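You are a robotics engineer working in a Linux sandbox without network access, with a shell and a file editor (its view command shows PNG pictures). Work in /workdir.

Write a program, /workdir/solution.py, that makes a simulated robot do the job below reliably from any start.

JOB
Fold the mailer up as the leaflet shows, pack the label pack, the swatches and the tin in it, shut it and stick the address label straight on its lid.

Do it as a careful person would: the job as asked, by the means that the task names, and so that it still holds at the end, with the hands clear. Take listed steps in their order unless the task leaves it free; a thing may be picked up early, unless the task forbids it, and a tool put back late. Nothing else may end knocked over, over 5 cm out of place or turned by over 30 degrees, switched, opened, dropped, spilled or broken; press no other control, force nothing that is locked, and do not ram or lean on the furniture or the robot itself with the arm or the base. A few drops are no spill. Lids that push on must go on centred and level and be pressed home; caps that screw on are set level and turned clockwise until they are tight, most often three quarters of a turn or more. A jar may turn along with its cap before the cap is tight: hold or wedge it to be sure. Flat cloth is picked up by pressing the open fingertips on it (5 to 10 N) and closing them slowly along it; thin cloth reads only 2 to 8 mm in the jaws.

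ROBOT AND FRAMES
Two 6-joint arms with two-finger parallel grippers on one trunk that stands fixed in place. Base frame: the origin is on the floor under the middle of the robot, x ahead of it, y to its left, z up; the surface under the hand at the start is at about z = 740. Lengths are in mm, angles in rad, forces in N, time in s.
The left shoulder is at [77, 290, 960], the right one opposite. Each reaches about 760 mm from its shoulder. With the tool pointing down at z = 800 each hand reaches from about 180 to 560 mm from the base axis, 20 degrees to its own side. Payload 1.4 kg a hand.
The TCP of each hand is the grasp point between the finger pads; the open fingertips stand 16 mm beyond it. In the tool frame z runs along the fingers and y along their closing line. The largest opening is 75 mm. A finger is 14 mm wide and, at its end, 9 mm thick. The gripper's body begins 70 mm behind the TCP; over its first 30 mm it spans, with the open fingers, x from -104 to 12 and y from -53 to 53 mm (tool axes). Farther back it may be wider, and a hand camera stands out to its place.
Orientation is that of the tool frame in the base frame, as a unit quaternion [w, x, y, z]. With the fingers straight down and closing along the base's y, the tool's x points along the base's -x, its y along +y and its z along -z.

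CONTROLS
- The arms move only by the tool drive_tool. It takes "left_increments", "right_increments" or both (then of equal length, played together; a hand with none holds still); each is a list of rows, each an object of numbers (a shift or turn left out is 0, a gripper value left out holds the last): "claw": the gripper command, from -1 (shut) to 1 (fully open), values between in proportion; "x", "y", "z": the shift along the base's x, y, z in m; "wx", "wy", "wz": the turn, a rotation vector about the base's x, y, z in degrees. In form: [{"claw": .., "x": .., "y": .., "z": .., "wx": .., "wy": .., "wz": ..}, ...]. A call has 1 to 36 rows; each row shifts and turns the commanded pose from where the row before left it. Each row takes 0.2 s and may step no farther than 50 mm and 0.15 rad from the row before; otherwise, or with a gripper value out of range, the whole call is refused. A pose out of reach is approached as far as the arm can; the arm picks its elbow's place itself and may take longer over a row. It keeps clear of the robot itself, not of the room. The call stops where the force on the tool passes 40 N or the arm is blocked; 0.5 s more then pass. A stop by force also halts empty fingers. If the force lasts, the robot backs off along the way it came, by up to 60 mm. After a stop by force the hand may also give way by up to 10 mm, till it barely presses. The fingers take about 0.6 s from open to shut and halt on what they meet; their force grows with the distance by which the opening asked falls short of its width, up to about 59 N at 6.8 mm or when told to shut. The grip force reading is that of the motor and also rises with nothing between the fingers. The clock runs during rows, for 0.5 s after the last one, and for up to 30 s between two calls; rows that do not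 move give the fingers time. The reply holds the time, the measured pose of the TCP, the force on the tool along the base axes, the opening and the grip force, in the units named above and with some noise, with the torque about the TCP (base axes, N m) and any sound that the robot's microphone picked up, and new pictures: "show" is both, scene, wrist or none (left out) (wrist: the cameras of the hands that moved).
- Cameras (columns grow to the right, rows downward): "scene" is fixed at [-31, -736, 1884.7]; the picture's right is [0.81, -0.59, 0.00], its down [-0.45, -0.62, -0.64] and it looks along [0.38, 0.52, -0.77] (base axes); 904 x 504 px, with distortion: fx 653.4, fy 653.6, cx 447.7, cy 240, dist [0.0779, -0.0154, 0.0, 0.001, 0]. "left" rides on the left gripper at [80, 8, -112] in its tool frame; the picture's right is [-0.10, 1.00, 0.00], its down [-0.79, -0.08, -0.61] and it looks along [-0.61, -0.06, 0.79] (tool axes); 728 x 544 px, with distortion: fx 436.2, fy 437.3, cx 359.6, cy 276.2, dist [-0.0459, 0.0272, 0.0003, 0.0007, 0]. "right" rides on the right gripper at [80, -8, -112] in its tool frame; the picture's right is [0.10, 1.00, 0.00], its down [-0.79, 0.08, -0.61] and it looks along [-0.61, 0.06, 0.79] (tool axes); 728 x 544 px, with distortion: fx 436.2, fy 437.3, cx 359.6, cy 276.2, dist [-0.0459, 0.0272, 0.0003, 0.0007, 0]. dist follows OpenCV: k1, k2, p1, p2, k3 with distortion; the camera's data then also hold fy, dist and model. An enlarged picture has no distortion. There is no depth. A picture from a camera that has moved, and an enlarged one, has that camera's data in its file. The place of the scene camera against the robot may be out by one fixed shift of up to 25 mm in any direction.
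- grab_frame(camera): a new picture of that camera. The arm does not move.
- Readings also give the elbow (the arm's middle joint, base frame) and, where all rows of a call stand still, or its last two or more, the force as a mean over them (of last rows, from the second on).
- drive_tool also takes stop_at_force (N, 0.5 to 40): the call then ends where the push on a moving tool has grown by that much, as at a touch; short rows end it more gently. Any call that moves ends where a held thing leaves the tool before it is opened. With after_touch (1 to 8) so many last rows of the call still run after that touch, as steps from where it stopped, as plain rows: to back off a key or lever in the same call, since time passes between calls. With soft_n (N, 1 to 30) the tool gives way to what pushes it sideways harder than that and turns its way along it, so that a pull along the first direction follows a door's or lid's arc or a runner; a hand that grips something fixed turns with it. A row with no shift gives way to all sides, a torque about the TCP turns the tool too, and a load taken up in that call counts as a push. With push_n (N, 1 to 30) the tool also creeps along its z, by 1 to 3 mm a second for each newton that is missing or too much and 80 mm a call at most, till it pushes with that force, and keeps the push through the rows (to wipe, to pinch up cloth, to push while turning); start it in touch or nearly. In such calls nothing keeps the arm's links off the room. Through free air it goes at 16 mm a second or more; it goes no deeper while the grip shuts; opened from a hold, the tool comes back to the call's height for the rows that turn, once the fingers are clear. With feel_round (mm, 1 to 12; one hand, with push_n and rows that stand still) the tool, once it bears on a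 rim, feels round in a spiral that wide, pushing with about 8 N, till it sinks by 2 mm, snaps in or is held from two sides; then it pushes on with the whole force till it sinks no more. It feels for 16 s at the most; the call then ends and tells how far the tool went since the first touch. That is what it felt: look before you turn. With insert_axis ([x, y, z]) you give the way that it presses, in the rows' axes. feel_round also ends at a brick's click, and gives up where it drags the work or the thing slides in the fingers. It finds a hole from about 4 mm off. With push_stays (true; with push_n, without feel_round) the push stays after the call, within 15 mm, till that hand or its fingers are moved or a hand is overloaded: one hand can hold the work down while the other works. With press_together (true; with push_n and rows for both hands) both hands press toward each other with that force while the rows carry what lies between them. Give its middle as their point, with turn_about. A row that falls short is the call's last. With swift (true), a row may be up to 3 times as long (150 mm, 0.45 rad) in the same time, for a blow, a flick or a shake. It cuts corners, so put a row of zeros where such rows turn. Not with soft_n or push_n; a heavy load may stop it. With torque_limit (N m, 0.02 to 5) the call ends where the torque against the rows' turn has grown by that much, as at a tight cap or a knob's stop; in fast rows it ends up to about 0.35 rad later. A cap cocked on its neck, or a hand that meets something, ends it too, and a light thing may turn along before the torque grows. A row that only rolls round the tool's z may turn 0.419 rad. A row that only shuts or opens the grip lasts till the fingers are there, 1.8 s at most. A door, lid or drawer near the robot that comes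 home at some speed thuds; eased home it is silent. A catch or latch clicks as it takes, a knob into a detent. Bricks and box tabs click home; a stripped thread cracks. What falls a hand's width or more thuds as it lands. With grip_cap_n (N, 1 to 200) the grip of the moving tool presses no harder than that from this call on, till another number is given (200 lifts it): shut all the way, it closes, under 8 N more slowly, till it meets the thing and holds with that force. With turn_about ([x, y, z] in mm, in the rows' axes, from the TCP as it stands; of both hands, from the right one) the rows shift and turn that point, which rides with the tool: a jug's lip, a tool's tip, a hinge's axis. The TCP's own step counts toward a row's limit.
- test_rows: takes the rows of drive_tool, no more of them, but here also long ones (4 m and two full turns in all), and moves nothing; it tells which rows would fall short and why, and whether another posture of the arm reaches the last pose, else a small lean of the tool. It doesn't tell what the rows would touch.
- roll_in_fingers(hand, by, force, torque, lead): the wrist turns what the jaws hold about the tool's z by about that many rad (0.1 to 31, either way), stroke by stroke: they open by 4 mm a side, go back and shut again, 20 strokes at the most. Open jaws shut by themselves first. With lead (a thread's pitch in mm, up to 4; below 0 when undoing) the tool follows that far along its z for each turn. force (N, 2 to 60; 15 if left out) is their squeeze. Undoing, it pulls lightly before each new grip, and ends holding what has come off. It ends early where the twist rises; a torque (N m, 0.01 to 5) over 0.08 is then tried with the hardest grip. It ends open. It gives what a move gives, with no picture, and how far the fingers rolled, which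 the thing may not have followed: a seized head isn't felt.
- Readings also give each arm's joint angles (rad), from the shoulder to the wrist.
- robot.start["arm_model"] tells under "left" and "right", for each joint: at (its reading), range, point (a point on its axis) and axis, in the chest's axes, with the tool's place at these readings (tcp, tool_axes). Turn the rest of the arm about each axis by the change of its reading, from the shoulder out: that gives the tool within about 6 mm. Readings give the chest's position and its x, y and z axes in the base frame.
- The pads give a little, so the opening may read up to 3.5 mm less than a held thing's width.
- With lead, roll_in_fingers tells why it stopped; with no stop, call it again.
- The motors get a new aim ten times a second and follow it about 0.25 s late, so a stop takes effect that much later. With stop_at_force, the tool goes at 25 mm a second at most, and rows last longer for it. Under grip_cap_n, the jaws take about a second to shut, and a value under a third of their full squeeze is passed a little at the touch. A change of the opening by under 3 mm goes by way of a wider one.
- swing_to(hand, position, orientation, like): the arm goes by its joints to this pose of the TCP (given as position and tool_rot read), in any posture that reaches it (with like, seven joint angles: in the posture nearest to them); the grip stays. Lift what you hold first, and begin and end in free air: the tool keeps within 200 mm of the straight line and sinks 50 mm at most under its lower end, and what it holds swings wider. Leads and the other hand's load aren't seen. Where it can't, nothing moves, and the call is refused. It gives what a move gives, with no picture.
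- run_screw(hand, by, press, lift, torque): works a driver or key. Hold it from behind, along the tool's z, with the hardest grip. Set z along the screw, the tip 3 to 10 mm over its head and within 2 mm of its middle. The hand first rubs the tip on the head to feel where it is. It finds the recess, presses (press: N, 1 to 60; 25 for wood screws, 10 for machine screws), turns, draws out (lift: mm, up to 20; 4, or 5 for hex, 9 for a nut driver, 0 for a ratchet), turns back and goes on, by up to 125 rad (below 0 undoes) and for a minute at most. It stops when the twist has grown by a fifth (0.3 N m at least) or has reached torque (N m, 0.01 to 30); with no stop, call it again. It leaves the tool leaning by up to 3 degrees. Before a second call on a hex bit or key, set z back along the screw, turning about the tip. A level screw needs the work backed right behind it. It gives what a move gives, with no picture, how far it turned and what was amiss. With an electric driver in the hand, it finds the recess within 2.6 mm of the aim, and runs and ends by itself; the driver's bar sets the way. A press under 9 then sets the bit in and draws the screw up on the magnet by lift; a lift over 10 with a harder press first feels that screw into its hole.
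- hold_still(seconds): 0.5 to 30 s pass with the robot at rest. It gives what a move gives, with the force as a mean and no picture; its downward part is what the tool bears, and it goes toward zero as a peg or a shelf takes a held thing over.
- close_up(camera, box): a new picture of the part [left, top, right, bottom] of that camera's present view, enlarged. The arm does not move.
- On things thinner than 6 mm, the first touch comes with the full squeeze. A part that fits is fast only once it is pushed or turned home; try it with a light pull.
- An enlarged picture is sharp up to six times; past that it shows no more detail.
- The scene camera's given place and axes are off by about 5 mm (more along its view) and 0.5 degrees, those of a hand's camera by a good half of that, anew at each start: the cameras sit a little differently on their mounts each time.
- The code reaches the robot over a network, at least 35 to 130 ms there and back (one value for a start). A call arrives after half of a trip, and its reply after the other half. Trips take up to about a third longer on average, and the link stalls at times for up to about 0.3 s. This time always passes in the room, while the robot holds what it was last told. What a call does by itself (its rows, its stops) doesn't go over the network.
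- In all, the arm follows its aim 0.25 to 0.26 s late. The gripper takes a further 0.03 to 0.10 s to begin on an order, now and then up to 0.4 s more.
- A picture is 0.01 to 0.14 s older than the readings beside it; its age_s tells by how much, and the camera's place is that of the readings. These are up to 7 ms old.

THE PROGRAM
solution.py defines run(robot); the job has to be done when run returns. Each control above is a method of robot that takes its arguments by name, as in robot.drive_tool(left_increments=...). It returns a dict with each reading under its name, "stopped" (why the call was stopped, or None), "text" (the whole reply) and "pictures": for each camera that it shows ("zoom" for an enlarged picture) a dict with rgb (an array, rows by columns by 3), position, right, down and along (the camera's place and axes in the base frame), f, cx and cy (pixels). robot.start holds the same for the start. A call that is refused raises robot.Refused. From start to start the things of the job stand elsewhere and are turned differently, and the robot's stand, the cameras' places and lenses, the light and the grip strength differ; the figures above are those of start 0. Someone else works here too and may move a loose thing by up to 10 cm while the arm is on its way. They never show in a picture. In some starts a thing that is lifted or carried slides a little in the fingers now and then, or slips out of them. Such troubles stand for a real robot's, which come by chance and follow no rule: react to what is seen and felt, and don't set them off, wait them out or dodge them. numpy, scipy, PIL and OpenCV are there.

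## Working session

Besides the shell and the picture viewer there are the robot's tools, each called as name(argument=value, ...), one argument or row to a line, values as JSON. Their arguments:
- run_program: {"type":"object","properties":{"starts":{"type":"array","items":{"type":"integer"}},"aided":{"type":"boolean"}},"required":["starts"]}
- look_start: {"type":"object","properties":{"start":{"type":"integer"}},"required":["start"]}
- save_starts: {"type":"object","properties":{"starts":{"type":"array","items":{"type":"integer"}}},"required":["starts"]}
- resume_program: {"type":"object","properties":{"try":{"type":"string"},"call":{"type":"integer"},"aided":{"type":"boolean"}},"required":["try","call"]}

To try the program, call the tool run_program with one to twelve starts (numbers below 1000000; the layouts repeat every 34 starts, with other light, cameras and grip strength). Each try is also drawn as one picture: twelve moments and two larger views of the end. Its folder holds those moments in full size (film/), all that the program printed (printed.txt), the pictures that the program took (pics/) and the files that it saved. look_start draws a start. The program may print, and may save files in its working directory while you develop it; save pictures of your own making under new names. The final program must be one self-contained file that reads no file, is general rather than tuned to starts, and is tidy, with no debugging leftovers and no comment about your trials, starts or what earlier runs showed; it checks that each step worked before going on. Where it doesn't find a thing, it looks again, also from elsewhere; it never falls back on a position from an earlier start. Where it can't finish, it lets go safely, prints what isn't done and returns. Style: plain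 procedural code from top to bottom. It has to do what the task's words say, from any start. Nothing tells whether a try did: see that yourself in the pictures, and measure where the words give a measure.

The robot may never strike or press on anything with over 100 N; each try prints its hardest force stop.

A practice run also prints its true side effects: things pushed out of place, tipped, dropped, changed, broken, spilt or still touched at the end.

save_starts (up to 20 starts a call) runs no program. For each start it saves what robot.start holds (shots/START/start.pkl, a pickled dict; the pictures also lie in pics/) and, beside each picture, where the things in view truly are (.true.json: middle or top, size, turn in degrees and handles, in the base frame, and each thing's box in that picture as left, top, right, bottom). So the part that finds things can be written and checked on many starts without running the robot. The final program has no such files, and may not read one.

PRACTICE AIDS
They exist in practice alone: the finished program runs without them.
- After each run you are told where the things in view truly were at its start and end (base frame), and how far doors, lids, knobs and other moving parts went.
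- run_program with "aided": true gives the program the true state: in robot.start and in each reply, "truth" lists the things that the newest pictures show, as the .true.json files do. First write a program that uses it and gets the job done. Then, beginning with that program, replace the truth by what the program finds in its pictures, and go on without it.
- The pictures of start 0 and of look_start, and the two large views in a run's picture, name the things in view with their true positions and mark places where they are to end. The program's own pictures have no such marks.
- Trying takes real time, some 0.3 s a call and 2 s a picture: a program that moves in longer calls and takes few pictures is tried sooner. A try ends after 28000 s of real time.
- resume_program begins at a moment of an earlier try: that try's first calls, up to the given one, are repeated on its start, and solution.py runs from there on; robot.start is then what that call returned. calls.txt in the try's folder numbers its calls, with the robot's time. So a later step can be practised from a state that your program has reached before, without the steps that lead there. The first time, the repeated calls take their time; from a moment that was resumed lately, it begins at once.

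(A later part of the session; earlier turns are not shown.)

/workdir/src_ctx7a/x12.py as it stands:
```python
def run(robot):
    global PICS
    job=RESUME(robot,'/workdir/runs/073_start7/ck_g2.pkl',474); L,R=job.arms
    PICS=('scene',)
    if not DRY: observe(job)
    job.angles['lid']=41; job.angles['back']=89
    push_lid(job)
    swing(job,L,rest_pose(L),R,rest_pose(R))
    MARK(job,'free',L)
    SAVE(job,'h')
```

```bash
cd /workdir && cat src/a_core.py
```

```text
import re
from types import SimpleNamespace

import cv2
import numpy as np
from scipy.optimize import least_squares
from scipy.spatial.transform import Rotation

# Lengths are in mm and forces in N. Angles given by hand are in degrees.
TABLE = 740.0
CARD = 3.0
HANDS = ("left", "right")
X, Y, Z = np.eye(3)


class Trouble(Exception):
    """A step that cannot be finished."""


class Stopped(Trouble):
    """A move that the robot broke off."""


# ---------------------------------------------------------------- geometry

def rotation(vector):
    return cv2.Rodrigues(np.asarray(vector, float))[0]


def rotation_vector(matrix):
    return Rotation.from_matrix(matrix).as_rotvec()


def frame(matrix=np.eye(3), point=(0, 0, 0)):
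    result = np.eye(4)
    result[:3, :3] = matrix
    result[:3, 3] = point
    return result


def shift(x=0.0, y=0.0, z=0.0):
    return frame(point=(x, y, z))


def turn(axis, degrees, point=(0, 0, 0)):
    matrix = rotation(unit(axis) * np.radians(degrees))
    return frame(matrix, np.asarray(point, float) - matrix @ point)


def flat(x, y, yaw, z=TABLE):
    return shift(x, y, z) @ turn(Z, yaw)


def yaw_of(pose):
    return np.degrees(np.arctan2(pose[1, 0], pose[0, 0]))


def wrap(degrees):
    return (degrees + 180) % 360 - 180


def unit(vector):
    return np.asarray(vector, float) / np.linalg.norm(vector)


def inverse(pose):
    return frame(pose[:3, :3].T, -pose[:3, :3].T @ pose[:3, 3])


def carry(pose, points):
    return np.asarray(points, float) @ pose[:3, :3].T + pose[:3, 3]


def difference(goal, pose):
    return np.r_[goal[:3, 3] - pose[:3, 3], rotation_vector(goal[:3, :3] @ pose[:3, :3].T)]


def between(first, second, part):
    step = difference(second, first) * part
    return frame(rotation(step[3:]) @ first[:3, :3], first[:3, 3] + step[:3])


# ---------------------------------------------------------------- arms

JOINTS = [0, 1, 3, 4, 5, 6]
TIP = 16.0
STIFFNESS = np.array([80, 80, 80, 10, 10, 10.0])
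PLAY = np.array([3.5, 2.0, 1.3, 3.0, 4.2, 4.0]) / 1000
FRICTION = np.array([[5, 26, 17, 22, 15, 18], [5, 22, 16, 22, 15, 18]]) / 1000
SAG = np.array([0, 0.6, 4.0, 4.5, 6.0, 0]) / 1000
ERROR_SPREAD = np.array([0.02, 0.02, 0.025, 0.035, 0.035, 0.06] + [0.008] * 3 + [4.0] * 3
                        + [0.005] * 3 + [3.0] * 3)


def make_arm(start, name):
    model = start["arm_model"][name]
    chest = np.array([0, 0, round(start["chest position"][2])])
    axes = np.array(model["axis"])[JOINTS]
    arm = SimpleNamespace(
        name=name, side=1 if name == "left" else -1,
        zero=np.array(model["at"])[JOINTS], limits=np.array(model["range"])[JOINTS],
        points=np.array(model["point"])[JOINTS] + chest,
        axes=axes / np.linalg.norm(axes, axis=1)[:, None],
        tool=frame(Rotation.from_matrix(np.array(model["tool_axes"]).T).as_matrix(),
                   np.array(model["tcp"]) + chest),
        error=np.zeros(18), lag=np.zeros(6), friction=FRICTION.copy(), opening=75.0,
        push=np.zeros(3), touch=TIP * Z, resting=0)
    arm.joints = arm.zero.copy()
    arm.lens = inverse(read_pose(start, name)) @ camera_pose(start["pictures"][name])
    return arm


def read_pose(reply, name):
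    w, x, y, z = reply[name + "_tool_rot"]
    return frame(Rotation.from_quat([x, y, z, w]).as_matrix(), reply[name + "_position"])


def chain(arm, joints):
    """The tool's pose by the robot's own model, with each joint's axis and a point on it."""
    matrix, offset = np.eye(3), np.zeros(3)
    axes, points = np.empty((6, 3)), np.empty((6, 3))
    for i in range(6):
        axes[i], points[i] = matrix @ arm.axes[i], matrix @ arm.points[i] + offset
        matrix = matrix @ rotation(arm.axes[i] * (joints[i] - arm.zero[i]))
        offset = points[i] - matrix @ arm.points[i]
    return frame(matrix, offset) @ arm.tool, axes, points


def jacobian(pose, axes, points):
    return np.vstack([np.cross(axes, pose[:3, 3] - points).T, axes.T])


def weight_torques(pose, axes, points):
    middles = np.array([points[0], (points[1] + points[2]) / 2, (points[2] + points[3]) / 2,
                        points[4], points[4], (2 * points[5] + pose[:3, 3]) / 3])
    weights = np.array([0, 1.3, 1.0, 0.8, 0, 0.8]) * 9.8e-3
    levers = (np.cumsum((middles * weights[:, None])[::-1], 0)[::-1]
              - points * np.cumsum(weights[::-1])[::-1, None])
    return axes[:, 1] * levers[:, 0] - axes[:, 0] * levers[:, 1]


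def true_pose(arm, joints, lag, error=None):
    """Where the tool really is: the motors' angles with offsets, play and sag, on a leaning base."""
    error = arm.error if error is None else error
    bent = joints + error[:6] - PLAY * lag + SAG * weight_torques(*chain(arm, joints))
    lean = rotation(error[6:9])
    return frame(lean, arm.points[0] - lean @ arm.points[0] + error[9:12]) @ chain(arm, bent)[0]


def solve(arm, goal, seed, lag=None):
    """Joint angles for a pose (by the true model if lag is given) and how far they fall short."""
    scale = np.array([1, 1, 1, 200, 200, 200.0])
    joints = np.array(seed, float)
    for _ in range(40):
        links = chain(arm, joints)
        miss = difference(goal, links[0] if lag is None else true_pose(arm, joints, lag)) * scale
        if np.abs(miss).max() < 0.05:
            break
        slope = jacobian(*links) * scale[:, None]
        step = np.linalg.solve(slope.T @ slope + 9 * np.eye(6), slope.T @ miss)
        joints = np.clip(joints + step * min(1, 0.4 / (np.abs(step).max() + 1e-9)), *arm.limits.T)
    return joints, np.linalg.norm(miss)


def take_readings(job, reply):
    job.reply = reply
    for arm in job.arms:
        if arm.name + "_position" in reply:
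            before = arm.joints
            arm.joints = solve(arm, read_pose(reply, arm.name),
                               np.array(reply[arm.name + "_joint angles"])[JOINTS])[0]
            arm.moved = arm.joints - before
            arm.width = reply[arm.name + "_width"]
            arm.force = np.array(reply[arm.name + "_wrist_force"])
            arm.pose = true_pose(arm, arm.joints, arm.lag)


def reset_command(job, arm):
    """Set the arm's commanded pose to where it stands, so that the command is known."""
    pose = chain(arm, arm.joints)[0]
    x, y, z, w = Rotation.from_matrix(pose[:3, :3]).as_quat()
    arm.command = arm.joints.copy()
    take_readings(job, job.robot.swing_to(hand=arm.name, position=pose[:3, 3].tolist(),
                                          orientation=[float(w), float(x), float(y), float(z)]))


def take_over(job, arm):
    reset_command(job, arm)
    arm.aim, arm.goal, arm.push, arm.touch = arm.command.copy(), arm.pose, np.zeros(3), TIP * Z


def point(pose, opening=None, push=None, speed=None):
    """A waypoint: the tool's pose, the opening, the force to press with and the speed to it."""
    return SimpleNamespace(pose=pose, opening=opening, push=push, speed=speed)


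def plan_steps(arms, paths, speed):
    """Cut the arms' paths into rows of equal number: (pose, opening, push) for each."""
    states = [(arm.goal, arm.opening, arm.push) for arm in arms]
    steps = [[] for _ in arms]
    for stage in range(max(len(path) for path in paths)):
        goals, count = [], 1
        for (pose, opening, push), path in zip(states, paths):
            way = path[stage] if stage < len(path) else point(pose, push=push)
            way = way if isinstance(way, SimpleNamespace) else point(way)
            goal = (way.pose, opening if way.opening is None else way.opening,
                    np.zeros(3) if way.push is None else np.asarray(way.push, float))
            gap = difference(goal[0], pose)
            length = max(np.linalg.norm(gap[:3]), 260 * np.linalg.norm(gap[3:]))
            count = max(count, int(np.ceil(length / (0.2 * (way.speed or speed)) - 0.05)))
            goals.append(goal)
        for rows, state, goal in zip(steps, states, goals):
            for part in np.arange(1, count + 1) / count:
                rows.append((between(state[0], goal[0], part), goal[1], state[2] + (goal[2] - state[2]) * part))
        states = goals
    return steps


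def joint_commands(arm, steps):
    """Commands that lead each joint by its friction, and by the torque for the wanted push."""
    commands = []
    for pose, opening, push in steps:
        joints, short = solve(arm, pose, arm.aim, arm.lag)
        if short > 6:
            raise Trouble(f"the {arm.name} hand cannot reach {np.round(pose[:3, 3])}")
        arm.lag = np.clip(arm.lag + (joints - arm.aim) / 0.003, -1, 1)
        arm.aim = solve(arm, pose, joints, arm.lag)[0]
        arm.resting = arm.resting + 1 if np.allclose(pose, arm.goal) and not push.any() else 0
        arm.goal, arm.opening, arm.push = pose, opening, push
        commands.append((np.clip(arm.aim + lead_of(arm) * (0.3 if arm.resting else 1), *arm.limits.T), opening))
    return commands


def lead_of(arm):
    pose, axes, points = chain(arm, arm.aim)
    torque = np.cross(axes, carry(pose, arm.touch) - points) @ arm.push / 1000
    return arm.lag * np.where(arm.lag > 0, arm.friction[1], arm.friction[0]) + torque / STIFFNESS


def rows_for(arms, stages):
    """Rows of drive_tool for each arm, and for each row the stage that it belongs to."""
    rows, owners = [[] for _ in arms], []
    starts = [chain(arm, arm.command)[0] for arm in arms]
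    for number, stage in enumerate(stages):
        ends = [chain(arm, joints)[0] for arm, (joints, _) in zip(arms, stage)]
        gaps = [difference(end, start) for end, start in zip(ends, starts)]
        count = int(max(max(np.linalg.norm(gap[:3]) / 49, np.linalg.norm(gap[3:]) / 0.148) for gap in gaps)) + 1
        if len(owners) + count > 36:
            break
        for own, gap, (_, opening) in zip(rows, gaps, stage):
            values = np.r_[gap[:3] / 1000, np.degrees(gap[3:])] / count
            row = dict(zip(("x", "y", "z", "wx", "wy", "wz"), values.tolist()))
            own += [dict(row, claw=float(np.clip(opening / 37.5 - 1, -1, 1)))] * count
        owners += [number] * count
        starts = ends
    return rows, owners


def send(job, arms, commands, **options):
    """Play joint commands. Card that is being folded may lose touch with the jaws, which breaks
    a call off; the move then goes on from there. A stop makes both arms drop their commands."""
    stages = list(zip(*commands))
    while stages:
        rows, owners = rows_for(arms, stages)
        reply = job.robot.drive_tool(**{arm.name + "_increments": own for arm, own in zip(arms, rows)}, **options)
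        take_readings(job, reply)
        job.clicks += reply["text"].count("click")
        lost = re.search(r"row (\d+).*held thing left", reply["stopped"] or "")
        if lost:
            idle = [arm for arm in job.arms if all(arm is not busy for busy in arms)]
            held = [(arm.command, arm.opening) for arm in idle]
            for arm in job.arms:
                reset_command(job, arm)
            stages = [(*stage, *held) for stage in stages[owners[int(lost.group(1)) - 1]:]]
            arms = [*arms, *idle]
        elif reply["stopped"] or "out of reach" in reply["text"]:
            for arm in job.arms:
                take_over(job, arm)
            raise Stopped("the arm was stopped: " + (reply["stopped"] or "it could not go on"))
        else:
            for arm, (joints, _) in zip(arms, stages[owners[-1]]):
                arm.command = joints
            stages = stages[owners[-1] + 1:]


def move(job, *pairs, speed=120, within=None, **options):
    """Move arms along their paths together: move(job, arm, path, other arm, its path)."""
    arms = pairs[0::2]
    paths = [path if isinstance(path, list) else [path] for path in pairs[1::2]]
    steps = plan_steps(arms, paths, speed)
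    send(job, arms, [joint_commands(arm, own) for arm, own in zip(arms, steps)], **options)
    for _ in range(4 if within else 0):
        off = [arm for arm in arms if not arm.push.any() and np.linalg.norm(arm.force) < 7
               and np.linalg.norm(carry(arm.goal, TIP * Z) - carry(arm.pose, TIP * Z)) > within]
        if not off:
            break
        send(job, off, [[(trim(arm), arm.opening)] for arm in off])


def trim(arm):
    """A command that takes up what the joints still lack."""
    lack = arm.aim - arm.joints
    needed = np.abs(lack) > np.array([0.0012, 0.0012, 0.0015, 0.0025, 0.003, 0.006])
    onward = np.sign(lack) * arm.lag > 0.9
    band = np.where(lack > 0, arm.friction[1], arm.friction[0])
    command = np.where(onward, arm.command + lack, arm.aim + np.sign(lack) * band * 0.8)
    arm.lag = np.where(needed, np.sign(lack), arm.lag)
    arm.aim = solve(arm, arm.goal, arm.aim, arm.lag)[0]
    return np.clip(np.where(needed, command, 0.8 * arm.command + 0.2 * arm.joints), *arm.limits.T)


def swing(job, *pairs, speed=0.55):
    """Move arms by their joints through free air: swing(job, arm, pose, other arm, its pose)."""
    arms, goals = pairs[0::2], pairs[1::2]
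    ends = [solve(arm, goal, posture(arm, goal), arm.lag)[0] for arm, goal in zip(arms, goals)]
    count = max(int(np.abs(end - arm.aim).max() / (0.2 * speed)) + 1 for arm, end in zip(arms, ends))
    paths = [[true_pose(arm, arm.aim + (end - arm.aim) * k / count, arm.lag) for k in range(1, count)] + [goal]
             for arm, end, goal in zip(arms, ends, goals)]
    move(job, *(item for pair in zip(arms, paths) for item in pair), speed=400)


def posture(arm, goal):
    """A plain elbow-up posture to begin the search for a far pose from."""
    wrist = carry(goal, [-44, 0, -167]) - arm.points[0]
    heading = np.arctan2(wrist[1], wrist[0])
    roll = wrap(np.degrees(np.arctan2(-goal[0, 1], goal[1, 1]) - heading))
    return np.array([-arm.side * heading, 0.6, 1.5, 1.0, 1.57, np.radians(np.clip(roll, -110, 110)) * arm.side])


def hand(place, heading=0.0, lean=(0, 0, 0), grip=(0, 0, TIP)):
    """The tool's pose with its point `grip` at `place`. The fingers point down, the camera looks
    toward `heading`, and then the hand leans toward the direction of `lean` by its length in degrees."""
    pose = turn(Z, heading) @ frame(np.diag([-1.0, 1, -1]))
    if np.any(lean):
        pose = turn(np.cross(Z, lean), np.linalg.norm(lean)) @ pose
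    return shift(*place) @ pose @ shift(*-np.asarray(grip, float))
```

```bash
cd /workdir && cat src/f_label.py src/x12.py src/dev.py src/z_wrap.py; cat mk l2
```

```text
# ---------------------------------------------------------------- the address label

LABEL = (60.0, 105.0)
LABEL_HEIGHT = 815.0


def label_grip(label, pitch, roll, depth=11.0):
    """The hand at the label's near end, one finger over it and one under it."""
    return label @ hand((0, depth - LABEL[1] / 2, 0), 90 + roll * 90, (pitch - 90) * Y)


def peel_label(job, label):
    right = job.arms[1]
    grips = [label_grip(label, pitch, roll) for pitch in (28, 34) for roll in (1, -1)]
    grip = max(grips, key=lambda grip: min(0.2, room_of(right, [grip, shift(z=70) @ grip])))
    back = shift(*label[:3, :3] @ (0, -45, 0))
    right.opening = 26
    swing(job, right, shift(z=70) @ back @ grip)
    move(job, right, back @ grip, within=2)
    move(job, right, point(grip, speed=50), within=1.5, grip_cap_n=200)
    MARK(job,'at',right)
    move(job, right, [point(grip, 0), point(grip), point(grip)])
    MARK(job,'gripped',right)
    for length in (45, 70, 100, 150):
        move(job, right, point(shift(*label[:3, :3] @ (0, 0.15 * length, 0.52 * length)) @ grip, speed=30))
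        MARK(job,length,right)
        LOG(SPY.truth.get('address label'))


def stick_label(job, pitch, roll):
    left, right = job.arms
    far = np.array([20, 55.3, 66])

    def held(slope, lift=0.0, length=95.0, opening=None, back=0.0):
        tip = far + length * direction(-Y, slope) + Z * lift - Y * back
        return placed(job, hand(tip, 90 + roll * 90, (pitch - 90) * Y), opening)

    def dab(along, height=0.0, force=0.0):
        return placed(job, hand((20, along, 64.5 + (along - 20) * 0.045 + height), 0, (-20, 4, 0)), 0, -force * Z)

    swing(job, right, held(39, 40).pose)
    move(job, right, held(39, 8), within=1.5)
    MARK(job,'hover',right); LAB(job)
    move(job, right, [held(39, 0), held(36, 0), held(28, 0, 94)], speed=25)
    MARK(job,'touch',right); LAB(job)
    move(job, right, [held(18, 0, 94), held(10, 0, 94.5), held(4, 0, 94.5)], speed=30)
    MARK(job,'down',right); LAB(job)
    go_above(job, left, dab(42).pose, 0, 30)
    for along in (42, 20, 0, -20):
        move(job, left, [dab(along, 8), point(dab(along, 1).pose, speed=25), dab(along, 0, 4), dab(along, 0, 8)])
        if along > -20:
            move(job, left, [dab(along, 0, 2), dab(along, 10)])
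    MARK(job,'held',left,right); LAB(job)
    move(job, right, [held(4, 4, 94.5, 12), held(4, 4, 94.5, 12)])
    MARK(job,'open',left,right); LAB(job)
    move(job, right, [held(4, 4, 94.5, 12, 15), held(4, 4, 94.5, 12, 40)], speed=20)
    MARK(job,'away',left,right); LAB(job)
    let_up(job, left)
def run(robot):
    global PICS
    job=RESUME(robot,'/workdir/runs/076_start7/ck_i.pkl',519); L,R=job.arms
    R.opening=0
    PICS=('scene',)
    if not DRY: observe(job)
    stick_label(job,28,-1 if (R.pose[:3,0]@Y)>0 else 1)
    swing(job,L,rest_pose(L),R,shift(z=80)@R.goal)
    MARK(job,'free',L); LAB(job)
    SAVE(job,'j')
import pickle, time, glob, os
np.set_printoptions(suppress=True, linewidth=220, precision=1)
class Spy:
    def __init__(s, robot, n=0):
        s.r=robot; s.n=n; s.start=robot.start; s.Refused=robot.Refused; s.truth={}; s.last=None; s.t=0; s.pic=0; s.seen=[]; s.fresh=False
    def __getattr__(s, k):
        f=getattr(s.r,k)
        def g(**kw):
            s.n+=1; r=f(**kw); s.last=r; s.t=r.get('time',s.t); s.pic+=bool(r.get('pictures'))
            if r.get('truth') and r.get('pictures'): s.truth={**s.truth,**{t['name'].replace('mailer ',''):t for t in r['truth']}}; s.seen=[t['name'].replace('mailer ','') for t in r['truth']]; s.fresh=True
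            for l in r['text'].split('\n'):
                if any(w in l for w in('click','thud','sound','crack','heard','short','stopped')) and not l.startswith('truth'): LOG('   ~',l[:200])
            return r
        return g
SPY=None; DRY=False
def LOG(*a):
    with open('log.txt','a') as f: print(f'[{SPY.n} {SPY.t:.0f}s]',*a,file=f)
SHORT={'front wall':'F','back wall':'B','lid':'L','tuck flap':'T'}
for s_,c_ in(('left','l'),('right','r')):
    for n_,k_ in(('front ear','fe'),('back ear','be'),('outer wall','O'),('wall top','P'),('inner wall','I'),('lid wing','W')): SHORT[s_+' '+n_]=c_+k_
def ANG(job=None):
    t=SPY.truth; o=' '.join(f"{k}{'=' if n in SPY.seen else '~'}{t[n]['now']:.0f}" for n,k in SHORT.items() if n in t and abs(t[n]['now'])>0.6)
    if 'mailer' in t: o+=f" box={[int(x) for x in t['mailer']['centre']]},{t['mailer']['yaw']:.0f},t{t['mailer']['tilt']}"
    return o
def ST(job,tag,*arms):
    o=''
    for a in arms:
        I=inverse(job.box); p=carry(I@a.pose,TIP*Z); o+=f' {a.name[0]}:tip{p} err{p-carry(I@a.goal,TIP*Z)} F{I[:3,:3]@a.force} w{a.width:.0f}'
    LOG(tag,o,ANG() if getattr(SPY,'fresh',0) is True else ''); SPY.fresh=False
def SNAP(job,tag,cams=('scene',),at=(0,40,30),size=260):
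    for c in cams:
        if c=='scene':
            p=job.scene; C=camera_pose(p); P=carry(job.box,at); uv=project(p,C,P); w=size*p['f']/np.linalg.norm(P-C[:3,3])
            b=[max(0,int(uv[0]-w)),max(0,int(uv[1]-w*.56)),min(903,int(uv[0]+w)),min(503,int(uv[1]+w*.56))]
            im=SPY.close_up(camera='scene',box=b)['pictures']['zoom']['rgb']
        else: im=SPY.grab_frame(camera=c)['pictures'][c]['rgb']
        im=im[:,:,::-1].copy(); cv2.putText(im,f'{SPY.n} {tag}',(5,28),0,1,(0,0,255),2); cv2.imwrite(f's{SPY.n:04d}_{tag}_{c}.jpg',im)
def SAVE(job,tag):
    r=job.robot; job.robot=None; rp=job.reply; job.reply=None
    pickle.dump((job,SPY.n),open(f'ck_{tag}.pkl','wb')); job.robot=r; job.reply=rp; LOG('CHECKPOINT',tag,'call',SPY.n)
def LOAD(robot,path):
    global SPY
    job,n=pickle.load(open(path,'rb')); SPY=job.robot=Spy(robot,n)
    job.clicks=0
    for a in job.arms: a.__dict__.setdefault('touch',TIP*Z); a.resting=0; a.friction=FRICTION.copy()
    return job
def NEW(robot):
    global SPY
    SPY=Spy(robot)
    job=SimpleNamespace(robot=SPY,arms=[make_arm(robot.start,n) for n in HANDS],sightings=[],placings=[],clicks=0,scene=robot.start['pictures']['scene'])
    take_readings(job,robot.start)
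    return job
def TRUE(job):
    t=SPY.truth; m=t['mailer']; P=[];Q=[]
    loc={'front wall':(0,-59),'back wall':(0,59),'left outer wall':(-98.3,0),'right outer wall':(98.3,0)}
    return flat(*m['centre'][:2],m['yaw'])
def SEE(job,*arms):
    job.placings.append(np.array([*job.box[:2,3],yaw_of(job.box)]))
    ok=[note_blank(job,hand_view(job,a)) for a in arms]
    if not DRY: LOG('see',ok,calibrate(job),job.placings[-1],ANG())
_tr=take_readings
def take_readings(job,reply):
    _tr(job,reply)
    with open('rec.pkl','ab') as f:
        for a in job.arms:
            if hasattr(a,'command') and a.name+'_moment' in reply: pickle.dump((SPY.n,a.name,a.command.copy(),a.aim.copy(),a.joints.copy(),a.lag.copy(),a.push.copy(),a.force.copy(),np.array(reply[a.name+'_moment']),a.pose.copy()),f)
def RESUME(robot,path,n,box=None):
    job=LOAD(robot,path); SPY.n=n
    if not DRY:
        take_readings(job,robot.start)
        for a in job.arms: a.push=np.zeros(3); take_over(job,a); a.opening=a.width
    if box: job.box=flat(*box)
    return job
def TBOX(job,off=(0,4,0.5)):
    m=SPY.truth.get('mailer')
    if m and not DRY: job.box=flat(m['centre'][0]+off[0],m['centre'][1]+off[1],m['yaw']+off[2])
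    return job.box

TN={'front':'front wall','back':'back wall','lid':'lid','tuck':'tuck flap'}
for s_,w_ in((-1,'left'),(1,'right')):
    for k_,n_ in(('front ear','front ear'),('back ear','back ear'),('outer','outer wall'),('top','wall top'),('inner','inner wall'),('wing','lid wing')): TN[k_,s_]=w_+' '+n_
def TSTATE(job):
    if not hasattr(job,'angles'): job.angles={k:0. for k in TN}
    for k,n in TN.items():
        if n in SPY.truth: job.angles[k]=SPY.truth[n]['now']
    TBOX(job)
MARKS=True; PICS=()
def MARK(job,tag,*arms):
    if not MARKS: return
    if PICS: SNAP(job,str(tag).replace(' ',''),[a.name if c=='hand' else c for c in PICS for a in arms[:1]])
    else: SPY.grab_frame(camera='scene')
    ST(job,tag,*arms)
def tobserve(job):
    SPY.grab_frame(camera='scene'); LOG('==>',ANG()); TSTATE(job); SPY.fresh=False
    if DRY:
        for k in job.angles:
            if job.angles[k]==0: job.angles[k]=22. if k=='front' or k[0]=='back ear' else -38. if k[0]=='front ear' else 9.
observe=tobserve
def look_at_blank(job):
    tobserve(job)
    if DRY: job.box=flat(CX,-40,0)
def ZOOM(job,tag,arm,at,size):
    p=SPY.grab_frame(camera=arm.name)['pictures'][arm.name]; C=arm.pose@lens_of(arm); P=carry(job.box,at); uv=project(p,C,P); w=size*p['f']/np.linalg.norm(P-C[:3,3])
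    if DRY: return
    b=[max(0,int(uv[0]-w)),max(0,int(uv[1]-w*.75)),min(727,int(uv[0]+w)),min(543,int(uv[1]+w*.75))]
    im=SPY.close_up(camera=arm.name,box=b)['pictures']['zoom']['rgb'][:,:,::-1].copy(); cv2.putText(im,f'{SPY.n} {tag}',(5,28),0,1,(0,0,255),2); cv2.imwrite(f's{SPY.n:04d}_{tag}.jpg',im)
def LAB(job):
    t=SPY.truth.get('address label')
    if t and not DRY: LOG('   label',carry(inverse(job.box),np.array(t['centre'])+(0,4,0)),round(t['yaw']+.5-yaw_of(job.box),1),t['tilt'],t['foot_top_z'],{k:v for k,v in t.items() if k not in('name','centre','size','yaw','tilt','foot_top_z','box')})

_run=run
def run(robot):
    import traceback
    try: _run(robot)
    except Exception as e:
        LOG('EXC',repr(e)[:200],[(f.name,f.line[:50]) for f in traceback.extract_tb(e.__traceback__)[1:4]])
        if DRY: raise
        SPY.grab_frame(camera='scene'); LOG(ANG())
#!/bin/bash
cd /workdir; (cat src/[a-w]_*.py 2>/dev/null; cat src/dev.py src/$1; echo; cat src/z_wrap.py) > solution.py
#!/bin/bash
cd /workdir; cat $(./last)/log.txt | sed -E 's/[a-zA-Z]+~-?[0-9]+ //g; s/[lr][fb]e=(89|90|91|92) //g; s/[lr]W=-?[0-2] //g; s/; the commanded pose is now the measured one//' | sed -E "s/[lr][OPI]=(8[4-9]|9[0-5]) //g" | cut -c1-${2:-200} | tail -${1:-40}
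```

```bash
cd /workdir && cat src/b_card.py src/c_act.py src/x1.py src/x11.py
```

```text
# ---------------------------------------------------------------- the mailer

def mirrored(half):
    return half + [(-x, y) for x, y in half[::-1]]


def make_panels():
    """Each panel's parent, the way it points when flat, its crease's distance and its outline.
    The mailer's x runs along its long side and its y toward the lid."""
    panels = {
        "base": (None, Y, 0, mirrored([(98.3, -59), (98.3, 59)])),
        "front": ("base", -Y, 59, mirrored([(0.1, -110.8), (5, -112.2), (9, -116.2), (11, -121.6),
                                            (95, -121.6), (95, -59)])),
        "back": ("base", Y, 59, mirrored([(95, 59), (95, 122)])),
        "lid": ("back", Y, 122, mirrored([(87.3, 122), (87.3, 236.4)])),
        "tuck": ("lid", Y, 236.4, mirrored([(82.2, 236.4), (82.2, 271.3), (80.5, 278.3), (75.5, 286.3),
                                            (68, 290.8), (60, 292.6)]))}
    ear = [(95, 62.2), (145.4, 62.2), (149.3, 66), (149.3, 103.7), (124.6, 117.5), (95, 119.8)]
    wing = [(87.3, 124.6), (95, 125.6), (104, 129.6), (114, 136.7), (122, 146.2), (132, 159.3),
            (140.4, 172.6), (140.4, 210.6), (87.3, 229.4)]
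    inner = [(168.1, -55.8), (228.2, -53), (228.2, -42), (231, -40), (231, -22), (228.2, -20)]
    for side in (-1, 1):
        for name, parent, crease, outline in (
                ("front ear", "front", 95, [(x, -y) for x, y in ear[::-1]]),
                ("back ear", "back", 95, ear),
                ("wing", "lid", 87.3, wing),
                ("outer", "base", 98.3, [(98.3, -59), (103, -60.2), (161.3, -60.2), (161.3, 60.2),
                                         (103, 60.2), (98.3, 59)]),
                ("top", ("outer", side), 161.3, [(161.3, -56), (168.1, -55.8), (168.1, 55.8), (161.3, 56)]),
                ("inner", ("top", side), 168.1, inner + [(x, -y) for x, y in inner[::-1]])):
            panels[name, side] = (parent, side * X, crease, [(side * x, y) for x, y in outline[::side]])
    return {name: SimpleNamespace(parent=parent, out=out, crease=crease, outline=np.array(outline, float))
            for name, (parent, out, crease, outline) in panels.items()}


PANELS = make_panels()


def panel_pose(name, angles):
    """How a panel has moved from where it lay in the flat blank, for these angles of the creases."""
    panel = PANELS[name]
    if panel.parent is None:
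        return np.eye(4)
    fold = turn(np.cross(panel.out, Z), angles.get(name, 0), panel.out * panel.crease + Z * CARD / 2)
    return panel_pose(panel.parent, angles) @ fold


# ---------------------------------------------------------------- holding and folding

def rest_pose(arm):
    return hand((300, arm.side * 330, 930), -arm.side * 20)


def go_above(job, arm, pose, opening=None, height=60):
    """Bring a hand through free air to just over a pose."""
    if opening is not None:
        arm.opening = opening
    swing(job, arm, shift(z=height) @ pose)


def press_down(job, force, *pairs, within=None):
    """Set fingertips gently on the card or the table and keep pressing: press_down(job, force, arm, pose, ...)."""
    pairs = list(zip(pairs[0::2], pairs[1::2]))
    move(job, *(item for arm, pose in pairs for item in (
        arm, [shift(z=22) @ pose, point(shift(z=8) @ pose, speed=40)])), within=within)
    move(job, *(item for arm, pose in pairs for item in (
        arm, [point(pose, speed=20), point(pose, push=-min(3, force / 2) * Z), point(pose, push=-force * Z)])))


def let_up(job, arm, height=70):
    move(job, arm, [point(arm.goal, push=arm.push / 3), point(arm.goal), shift(z=height) @ arm.goal])


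def room_of(arm, path):
    """How far the joints stay from their limits, the elbow from straight and the hand from the trunk."""
    poses = [getattr(way, "pose", way) for way in path]
    joints, room = posture(arm, poses[0]), np.inf
    for pose in poses:
        joints, short = solve(arm, pose, joints)
        spare = np.minimum(joints - arm.limits[:, 0] - [0, 0, 0.6, 0, 0, 0], arm.limits[:, 1] - joints)
        trunk = carry(pose, [(82, 0, -120), (-44, 0, -167)])[:, 0].min() - 165
        room = min(room, trunk / 150, spare.min() if short < 1 else -0.7 - short / 100)
    return room


def within_reach(arm, make_path, leans=(0, 10, 20, 28, 36)):
    """The path for the least of these leans that leaves the joints enough room."""
    paths = [make_path(lean) for lean in leans]
    return paths[int(np.argmax([min(room_of(arm, path), 0.2) for path in paths]))]


def wrist_heading(arm, place):
    """The heading of the hand at a place when its wrist is not rolled."""
    away = np.asarray(place)[:2] - arm.points[0][:2]
    return np.degrees(np.arctan2(away[1], away[0]))


def reaching(arm, place, going=np.zeros(3)):
    """A hand that points down at a place, leaning toward its shoulder as far as its reach asks.
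    If it is to slide that way, it also leans so that the fingertips trail the wrist."""
    away = np.r_[np.asarray(place)[:2] - arm.points[0][:2], 0]
    inward, sideways = -unit(away), np.cross(Z, unit(away))
    lean = max(np.interp(np.linalg.norm(away), [440, 520, 590, 660], [0.01, 15, 30, 44]), 18 * going @ inward)
    return hand(place, wrist_heading(arm, place), inward * lean + sideways * 8 * (going @ sideways))


def on_table(pose, opening=0.0, height=0.0):
    """The pose raised or lowered till the lowest corner of the fingertips is at this height."""
    corners = carry(pose, [(x, y * (opening / 2 + 6.5), TIP) for x in (-7, 7) for y in (-1, 1)])
    return shift(z=TABLE + height - corners[:, 2].min()) @ pose


def slide_blank(job, move_by, turn_by, force=10, speed=75, radius=118):
    """One stroke of two fingertips that press on the flat blank. The card follows only in part."""
    middle = carry(job.box, (0, 25, 0))
    count = int(max(abs(turn_by) / 12, np.linalg.norm(move_by) / 40)) + 1
    starts, paths = [], []
    for arm in job.arms:
        places = np.array([middle + np.r_[move_by, 0] * part
                           + carry(turn(Z, turn_by * (part - 0.5)), arm.side * radius * Y)
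                           for part in np.arange(count + 1) / count])
        ways = [unit(step) for step in np.gradient(places, axis=0)]
        poses = [on_table(reaching(arm, place, way), 0, CARD + 1) for place, way in zip(places, ways)]
        starts += [arm, poses[0]]
        pushes = [force * (0.5 * way - Z) for way in ways]
        paths += [arm, [point(poses[0], push=(pushes[0] - force * Z) / 2), point(poses[0], push=pushes[0])]
                  + [point(pose, push=push) for pose, push in zip(poses[1:], pushes[1:])]
                  + [point(poses[-1], push=-force * Z), point(poses[-1], push=-force / 3 * Z), point(poses[-1]),
                     shift(z=50) @ poses[-1]]]
        arm.opening = 0
    swing(job, *(shift(z=50) @ item if k % 2 else item for k, item in enumerate(starts)))
    try:
        press_down(job, force, *starts)
        move(job, *paths, speed=speed)
    except Stopped:
        LOG('slide stopped',job.reply['text'][:80])
        move(job, *(item for arm in job.arms for item in (arm, shift(z=50) @ arm.goal)))


def bring_blank(job, goal):
    for _ in range(10):
        turn_by = wrap(yaw_of(goal) - yaw_of(job.box))
        move_by = (carry(goal, (0, 25, 0)) - carry(job.box, (0, 25, 0)))[:2]
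        if abs(turn_by) < 4 and np.linalg.norm(move_by) < 12:
            return
        slide_blank(job, move_by * 1.1, np.clip(turn_by / 0.68, -72, 72))
        look_at_blank(job)


# ---------------------------------------------------------------- the things to pack

def grasp_pose(arm, place, yaw):
    heading = wrist_heading(arm, place)
    if yaw is not None:
        heading += (yaw - heading + 90) % 180 - 90
    return hand((*place, TABLE + 5), heading)


def park(job, arm, place, yaw, spot):
    pose = grasp_pose(arm, place, yaw)
    go_above(job, arm, pose, 75, 70)
    move(job, arm, [shift(z=20) @ pose, point(pose, speed=50)], within=2.5, grip_cap_n=25)
    move(job, arm, point(pose, 0))
    goal = hand((*spot, TABLE + 6), wrist_heading(arm, spot))
    move(job, arm, [shift(z=60) @ pose, shift(z=60) @ goal, shift(z=15) @ goal, point(goal, speed=40)], speed=200)
    move(job, arm, [point(goal, 75), point(goal), shift(z=70) @ goal], speed=200)


def run(robot):
    job=NEW(robot); L,R=job.arms
    m=[t for t in robot.start['truth'] if t['name']=='mailer'][0]
    job.placings=[np.array([*m['centre'][:2],m['yaw']])]; job.box=flat(*job.placings[0])
    for a in job.arms: take_over(job,a)
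    swing(job,R,hand((300,-420,930),0))
    for a in job.arms:
        s=a.side
        for p,hd,ln in [((330,130,860),-20,(0,0,0)),((400,130,800),-80,(0,25,0)),((330,10,810),10,(-25,0,0)),((430,60,830),-100,(-15,10,0)),((330,0,800),-40,(5,-10,0)),((300,200,840),30,(-15,20,0))]:
            swing(job,a,hand((p[0],s*p[1],p[2]),s*hd,(ln[0],s*ln[1],0)))
            ST(job,'pose',a); LOG(note_blank(job,hand_view(job,a)),(a.joints-a.aim)*1000)
        swing(job,a,hand((300,s*330,900),-s*20))
    t=time.time();LOG('cal',calibrate(job),job.placings,time.time()-t)
    for a in job.arms: LOG(a.error/ERROR_SPREAD)
    SAVE(job,'cal')
    for a,u in((L,-60),(R,60)):
        H=lambda z:job.box@hand((u,0,z),90-a.side*45,(-a.side*10,-10,0))
        move(job,a,point(H(40),0),speed=200); ST(job,'',a)
        move(job,a,H(10),within=0.7); ST(job,'trim',a)
        for z in(6,4,2,0,-3,-6,-12,-20,-30):
            move(job,a,H(z)); ST(job,z,a); LOG('      ',(a.command-a.joints)*1000)
        move(job,a,[H(60),hand((300,a.side*330,900),-a.side*20)],speed=200)
CX=400
def early(robot):
    global MARKS
    MARKS=False
    job=RESUME(robot,'/workdir/runs/010_start7/ck_cal.pkl',37); L,R=job.arms
    observe(job)
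    bring_blank(job,flat(CX,-40,0))
    swing(job,L,rest_pose(L))
    if DRY: job.angles['front']=0
    raise_front(job)
    swing(job,L,rest_pose(L))
    carry_box(job,flat(390,-25,-97))
    for side in(1,-1):
        swing(job,L,rest_pose(L),R,rest_pose(R))
        for i in range(3):
            pinch_up(job,arm_at(job,side),np.array([side*228.2,0,0]),side*X,90,span=66,angle=40); observe(job)
            if job.angles['top',side]+job.angles['inner',side]>17: break
    for side in(1,-1):
        if DRY: job.angles['back ear',side]=0
        prefold_back_ear(job,side)
    for side in(1,-1):
        swing(job,L,rest_pose(L),R,rest_pose(R))
        prefold_front_ear(job,side)
    swing(job,L,rest_pose(L),R,rest_pose(R))
    SAVE(job,'c')
    MARKS=True
    return job
PICS=("scene",)
def run(robot):
    job=RESUME(robot,'/workdir/runs/048_start7/ck_c.pkl',245); L,R=job.arms
    if not DRY: observe(job)
    raise_back(job)
    if job.angles['back']<80 and not DRY: return
    SAVE(job,'c2')
    roll_side(job,1)
    let_go(job,L)
    observe(job)
    roll_side(job,-1)
    SAVE(job,'d')
    let_go(job,L,30)
    let_go(job,R,30)
    observe(job)
```

```bash
cd /workdir && cat src/d_fold.py
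```

```text
# ---------------------------------------------------------------- folding

CREASE = 0.03
OUTER, TOP, INNER = 63.0, 6.8, 60.1


def arm_at(job, side):
    """The arm on that side of the mailer, when its front wall faces the robot."""
    return job.arms[side > 0]


def direction(out, angle):
    return np.asarray(out, float) * np.cos(np.radians(angle)) + Z * np.sin(np.radians(angle))


def toward_robot(job, along):
    return along * (1 if (job.box[:3, :3] @ along)[0] < 0 else -1)


def placed(job, pose, opening=None, push=(0, 0, 0), speed=None):
    """A waypoint given in the mailer's frame."""
    return point(job.box @ pose, opening, job.box[:3, :3] @ np.asarray(push, float), speed)


def spring(length, angle, rest=0.0):
    """The torque with which a crease of this length resists being folded on from its rest."""
    return CREASE * length * min(angle - rest, 7 + 0.44 * (angle - min(rest, 0)))


def hold_down(job, arm, place, heading, lean, opening=75, force=20):
    pose = job.box @ hand(place, heading, lean)
    pose = on_table(pose, opening, CARD + 1)
    go_above(job, arm, pose, opening, 90)
    press_down(job, force, arm, pose)


def hold_base(job, side):
    hold_down(job, arm_at(job, side), (side * 54, 24, 0), 90 + side * 90, side * 30 * X, 42, 22)


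def pinch_up(job, arm, edge, out, heading, span=66, angle=35, force=22):
    """Raise a flap that lies flat: one finger presses behind its crease, the other takes its edge."""
    out, across = np.asarray(out, float), np.cross(out, Z)
    inner = -np.sign(hand((0, 0, 0), heading)[:3, 1] @ out)

    def plan(lean):
        pose = hand(edge - out * span / 2, heading, toward_robot(job, across) * lean)
        pose = on_table(job.box @ turn(across, -3, edge) @ pose, span + 10, 1)
        pivot = carry(pose, (0, inner * (span / 2 + 3), TIP))
        return [pose, turn(job.box[:3, :3] @ across, angle + 3, pivot) @ pose]

    pose = within_reach(arm, plan)[0]
    go_above(job, arm, pose, min(75, span + 10), 70)
    move(job, arm, [shift(z=25) @ pose, point(shift(z=9) @ pose, speed=40)], within=2, grip_cap_n=13)
    move(job, arm, [point(pose, speed=18), point(pose, push=-3 * Z), point(pose, push=-12 * Z)])
    arm.touch = np.array([0, inner * span / 2, TIP])
    move(job, arm, [point(pose, push=-12 * Z), point(pose, 0, push=-12 * Z)])
    arm.touch = np.array([0, inner * (arm.width / 2 + 6), TIP])
    raised = turn(job.box[:3, :3] @ across, angle, carry(pose, arm.touch)) @ pose
    move(job, arm, [point(pose, push=-force * Z), point(raised, push=-force * Z)], speed=150)

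    move(job, arm, [point(raised, 75, push=-7 * Z), point(raised), shift(z=70) @ raised], grip_cap_n=200)
    arm.touch = TIP * Z


def approach_edge(job, arm, pose, out, opening):
    """Come down beside a raised flap's edge without touching the table."""
    before = shift(*job.box[:3, :3] @ out * 12) @ pose
    go_above(job, arm, before, opening, 70)
    move(job, arm, point(shift(z=12) @ before, speed=80), within=2)
    move(job, arm, point(before, speed=25), within=2)


def lay_over(job, arm, hinge, out, size, heading, start, end, binding=0.0, lean=30):
    """Take a raised flap by its edge with the shut fingers and lay it over, so that it springs back upright.
    Past 135 degrees it may take `binding` newtons more for each degree."""
    length, width = size
    out, across = np.asarray(out, float), np.cross(out, Z)
    axis = direction(out, 90 - lean)
    lifting = np.linspace(start, 95 - lean, 5) if start < 85 - lean else np.array([start - 8])
    angles = np.r_[lifting, np.linspace(lifting[-1], end, 7)[1:]]

    def plan(aside):
        upright = turn(across, -lean) @ hand((0, 0, 0), heading, toward_robot(job, across) * aside)
        corners = carry(upright, [(x, y, TIP) for x in (-7, 7) for y in (-6.5, 6.5)])
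        rim = corners[np.argsort(corners @ direction(out, 180 - lean))[2:]].mean(0)
        bite = min(13, (length * np.sin(np.radians(start)) - 5 - rim[2] + corners[:, 2].min()) / axis[2])
        path = []
        for angle in angles:
            along, normal = direction(out, angle), direction(out, angle + 90)
            depth = np.interp(angle, [min(start, 40), 75 - lean, 95 - lean, 125 - lean], [bite, bite - 3.5, bite - 3, 12])
            place = along * length - axis * depth if angle < 90 - lean else along * (length - depth)
            corner = rim if angle < 90 else corners[np.argmax(corners @ normal)]
            pose = shift(*(hinge + place - normal * CARD / 2 - corner + across * (corner @ across))) @ upright
            push = spring(width, max(angle, start), start) / (length - 12) + binding * max(0, angle - 135)
            path.append(placed(job, pose, push=normal * push))
        return path

    def reached():
        corners = carry(inverse(job.box) @ arm.pose, [(x, y, TIP) for x in (-7, 7) for y in (-6.5, 6.5)]) - hinge
        return np.degrees(np.arctan2(corners[:, 2], corners @ out)
                          + CARD / 2 / np.hypot(corners[:, 2], corners @ out)).max()

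    path = within_reach(arm, plan)
    approach_edge(job, arm, path[0].pose, out, 0)
    move(job, arm, path[:-6], speed=50)

    move(job, arm, path[-6:], speed=70)
    MARK(job,f'over{reached():.0f}',arm)
    for _ in range(4):
        if reached() > end - 2 or np.linalg.norm(arm.force) > 27:
            break
        move(job, arm, point(arm.goal, push=arm.push + 3.5 * unit(arm.push)))
        MARK(job,f'more{reached():.0f}',arm)
    away = shift(*job.box[:3, :3] @ out * 20 + Z * 70) @ path[-5].pose
    move(job, arm, [point(way.pose, push=way.push / 3) for way in path[:-6:-1]] + [away])


def raise_front(job):
    left, right = job.arms
    for _ in range(4):
        if job.angles["front"] > 17:
            break
        pinch_up(job, right, np.array([-50, -121.6, 0]), -Y, 0)
        observe(job)
    for end in (160, 163, 165):
        swing(job, right, rest_pose(right))
        hold_down(job, left, (-45, 26, 0), -90, 36 * Y, force=22)
        lay_over(job, right, np.array([62, -59, CARD / 2]), -Y, (62.6, 190), 0, job.angles["front"], end, 0.35)
        let_up(job, left)
        swing(job, right, rest_pose(right))
        observe(job)
        if job.angles["front"] > 84:
            break


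def grip_front(job, arm, side):
    """Hold the front wall upright, and the mailer on the table by it."""
    def grip(angle):
        return job.box @ panel_pose("front", {"front": angle}) @ inverse(
            panel_pose("front", {"front": 90})) @ hand((side * 45, -59, 38), 90 + side * 90, side * 28 * X)

    pose = grip(job.angles["front"])
    go_above(job, arm, pose, 45, 70)
    move(job, arm, point(pose, speed=60), within=2.5)
    move(job, arm, point(pose, 0), grip_cap_n=200)
    move(job, arm, [grip(89), point(grip(89), push=-5 * Z), point(grip(89), push=-10 * Z)])


def let_go(job, arm, opening=40):
    move(job, arm, [point(arm.goal, push=arm.push / 3), point(arm.goal)])
    move(job, arm, [point(arm.goal, opening), point(arm.goal), shift(z=75) @ arm.goal], grip_cap_n=200)


def carry_box(job, goal):
    """Take the upright front wall between the fingers and slide the mailer to another place."""
    arm = job.arms[0]
    turn_by = wrap(yaw_of(goal) - yaw_of(job.box))
    grip = inverse(goal) @ within_reach(arm, lambda lean: [
        place @ hand((-30, -59, 40), 0, -lean * X) for place in (job.box, goal)])[1]
    go_above(job, arm, job.box @ grip, 45, 70)
    move(job, arm, point(job.box @ grip, speed=60), within=2.5)
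    move(job, arm, point(job.box @ grip, 0), grip_cap_n=200)
    start, end = carry(job.box, (0, 25, 0)), carry(goal, (0, 25, 0))
    places = [flat(*(start + (end - start) * part)[:2], yaw_of(job.box) + turn_by * part) @ shift(y=-25)
              for part in np.linspace(0, 1, 7)[1:]]
    move(job, arm, [shift(z=1) @ place @ grip for place in places], within=3)
    move(job, arm, [point(goal @ grip, 40), point(goal @ grip), shift(z=70) @ goal @ grip])
    job.box = goal
    observe(job)


def prefold_back_ear(job, side):
    arm, other, name = arm_at(job, side), arm_at(job, -side), ("back ear", side)
    swing(job, other, rest_pose(other))
    for _ in range(4):
        if job.angles[name] > 19:
            break
        pinch_up(job, arm, np.array([side * 149.3, 85, 0]), side * X, 90, span=60)
        observe(job)
    swing(job, arm, rest_pose(arm))
    hold_base(job, -side)
    lay_over(job, arm, np.array([side * 95, 85, CARD / 2]), side * X, (54.3, 58), 90, job.angles[name], 165)
    let_up(job, other)
    observe(job)


def prefold_front_ear(job, side):
    """Push the ear round its upright crease with one finger, then squeeze it against the wall."""
    arm, other = arm_at(job, side), arm_at(job, -side)
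    start = job.angles["front ear", side]

    def way(angle, radius, opening):
        along = np.array([side * np.cos(np.radians(angle)), np.sin(np.radians(angle)), 0])
        edge = np.array([side * 95, -59, 16]) + along * radius
        middle = edge + side * 7 * X - Y * (opening / 2 + np.interp(angle, [60, 120], [10, -1]))
        return placed(job, hand(middle, 90 + side * 90, side * 41 * X), opening)

    path = [way(min(start, 0) - 35, 45, 0), way(min(start, 0), 37, 0), way(0, 42, 0), way(30, 41, 0), way(50, 39, 0),
            way(52, 38, 20), way(54, 38, 40), way(56, 38, 60), way(80, 38, 60), way(105, 37, 60), way(130, 36, 60)]
    squeezed = hand((side * 72, -57, 16), 90 + side * 90, side * 41 * X)
    grip_front(job, other, -side)
    go_above(job, arm, path[0].pose, 0, 80)
    move(job, arm, point(path[0].pose, speed=70), within=3)
    move(job, arm, path[1:5], speed=70)
    MARK(job,'50',arm)
    move(job, arm, path[5:], speed=70)
    MARK(job,'130',arm)
    move(job, arm, [placed(job, shift(y=-8) @ squeezed, 44), placed(job, shift(y=-2) @ squeezed, 28),
                    placed(job, squeezed, 14), placed(job, squeezed, 6), placed(job, squeezed)])
    MARK(job,'squeezed',arm)
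    move(job, arm, [placed(job, shift(y=-2) @ squeezed, 28), path[-1], path[-2], path[-3], path[-4],
                    shift(z=80) @ path[-4].pose])
    let_go(job, other)
    observe(job)


def raise_back(job):
    """Swing the back wall up by its ears, hand over hand. The left hand keeps hold of it."""
    holder = None
    for side, start, end in ((-1, job.angles["back"], 34), (1, 31, 64), (-1, 61, 91)):
        arm = arm_at(job, side)

        def plan(lean):
            wall = panel_pose("back", {"back": start})
            grip = inverse(wall) @ hand(carry(wall, (side * 95, 99, 36)), 90, -lean * Y, (0, 0, TIP - 9))
            poses = [panel_pose("back", {"back": angle}) @ grip for angle in np.linspace(start, end, 4)]
            return [placed(job, shift(z=55) @ poses[0])] + [placed(job, pose, push=-7 * Z) for pose in poses]

        path = within_reach(arm, plan, (13, 17, 21, 25))
        go_above(job, arm, path[1].pose, 45, 55)
        move(job, arm, point(path[1].pose, speed=60), within=2)
        move(job, arm, point(path[1].pose, 0), grip_cap_n=200)
        move(job, arm, point(path[1].pose, push=-4 * Z))
        if holder:
            let_go(job, holder)
            swing(job, holder, rest_pose(holder))
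        move(job, arm, path[2:], speed=110)
        MARK(job,end,arm)
        holder = arm
    observe(job)


def side_path(job, side):
    out = side * X
    start = job.angles["top", side] + job.angles["inner", side]
    bite = min(15, INNER * np.sin(np.radians(start)) - 7)

    def way(outer, top, inner, depth, opening, tilt, aside, press):
        total = outer + top + inner
        hinge = (98.3 * out + CARD / 2 * Z + OUTER * direction(out, outer) + TOP * direction(out, outer + top))
        if total < 90 - tilt:
            tip = hinge + direction(out, total) * INNER - direction(out, 90 - tilt) * depth
        else:
            tip = hinge + direction(out, total) * (INNER - depth)
        corner = 7 * np.sin(np.radians(aside)) * max(0, -np.cos(np.radians(total + tilt)))
        tip = tip + direction(out, total - 90) * (CARD / 2 + corner)
        back = np.interp(total + tilt, [165, 195], [6.5, 0])
        pose = turn(np.cross(Z, out), tilt) @ hand((0, 0, 0), 90, -aside * Y)
        pose = shift(*tip + direction(out, -tilt) * (back + opening / 2) + np.interp(aside, [30, 48], [21, 28]) * Y) @ pose
        return placed(job, pose, opening, -press * Z)

    return [way(*stage) for stage in (
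        (0, 0, start, bite, 0, 25, 10, 0), (6, 6, 32, bite - 1, 0, 25, 10, 0), (20, 10, 44, 17, 0, 25, 15, 0),
        (42, 11, 54, 21, 0, 25, 22, 0), (58, 11, 62, 24, 40, 25, 26, 0), (64, 11, 76, 25, 66, 28, 28, 0),
        (65, 11, 88, 25, 62, 43, 30, 0), (67, 11, 93, 25, 39, 43, 30, 1), (80, 11, 95, 24, 39, 32, 34, 1),
        (90, 11, 100, 23, 39, 20, 37, 2), (90, 12, 118, 22, 35, 10, 39, 3), (90, 14, 134, 20, 28, 4, 42, 3),
        (90, 35, 130, 18, 19, 2, 48, 3))]


def roll_side(job, side):
    """Lift a side flap by its edge and roll it over the ears."""
    arm = arm_at(job, side)
    path = side_path(job, side)
    approach_edge(job, arm, path[0].pose, side * X, 0)
    move(job, arm, path, speed=70, grip_cap_n=200)
    MARK(job,'rolled',arm)


def lock_side(job, side):
    """Squeeze a rolled wall together and press on it with the palm; it slips down as the grip
    eases, till its tabs click. The hand stays on the wall to hold the mailer."""
    arm = arm_at(job, side)

    def way(height, opening, press, tilt=4):
        pose = turn(Y, -side * tilt, (side * 95, 0, 35)) @ hand((side * 95, 36, height), 90, -52 * Y)
        return placed(job, pose, opening, -press * Z)

    arm.touch, job.clicks = np.array([0, 0, -85.0]), 0
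    move(job, arm, [way(22, 20, 4), way(18, 18, 10)], speed=40)
    for press in (33, 36, 38, 40, 42, 44):
        move(job, arm, [way(17, None, 14), way(17, 0, 14), way(16, 0, press - 8), way(16, 0, press)], grip_cap_n=200)
        move(job, arm, [way(16, 0, press)] * 3, grip_cap_n=1)
        move(job, arm, [way(16, arm.width + 4.5, press)] * 2, grip_cap_n=200)
        MARK(job,press,arm)
        if job.clicks:
            break
    move(job, arm, [way(16, 17, 25), way(17, 17, 14), way(17, 17, 14, -2)])
    observe(job)
```

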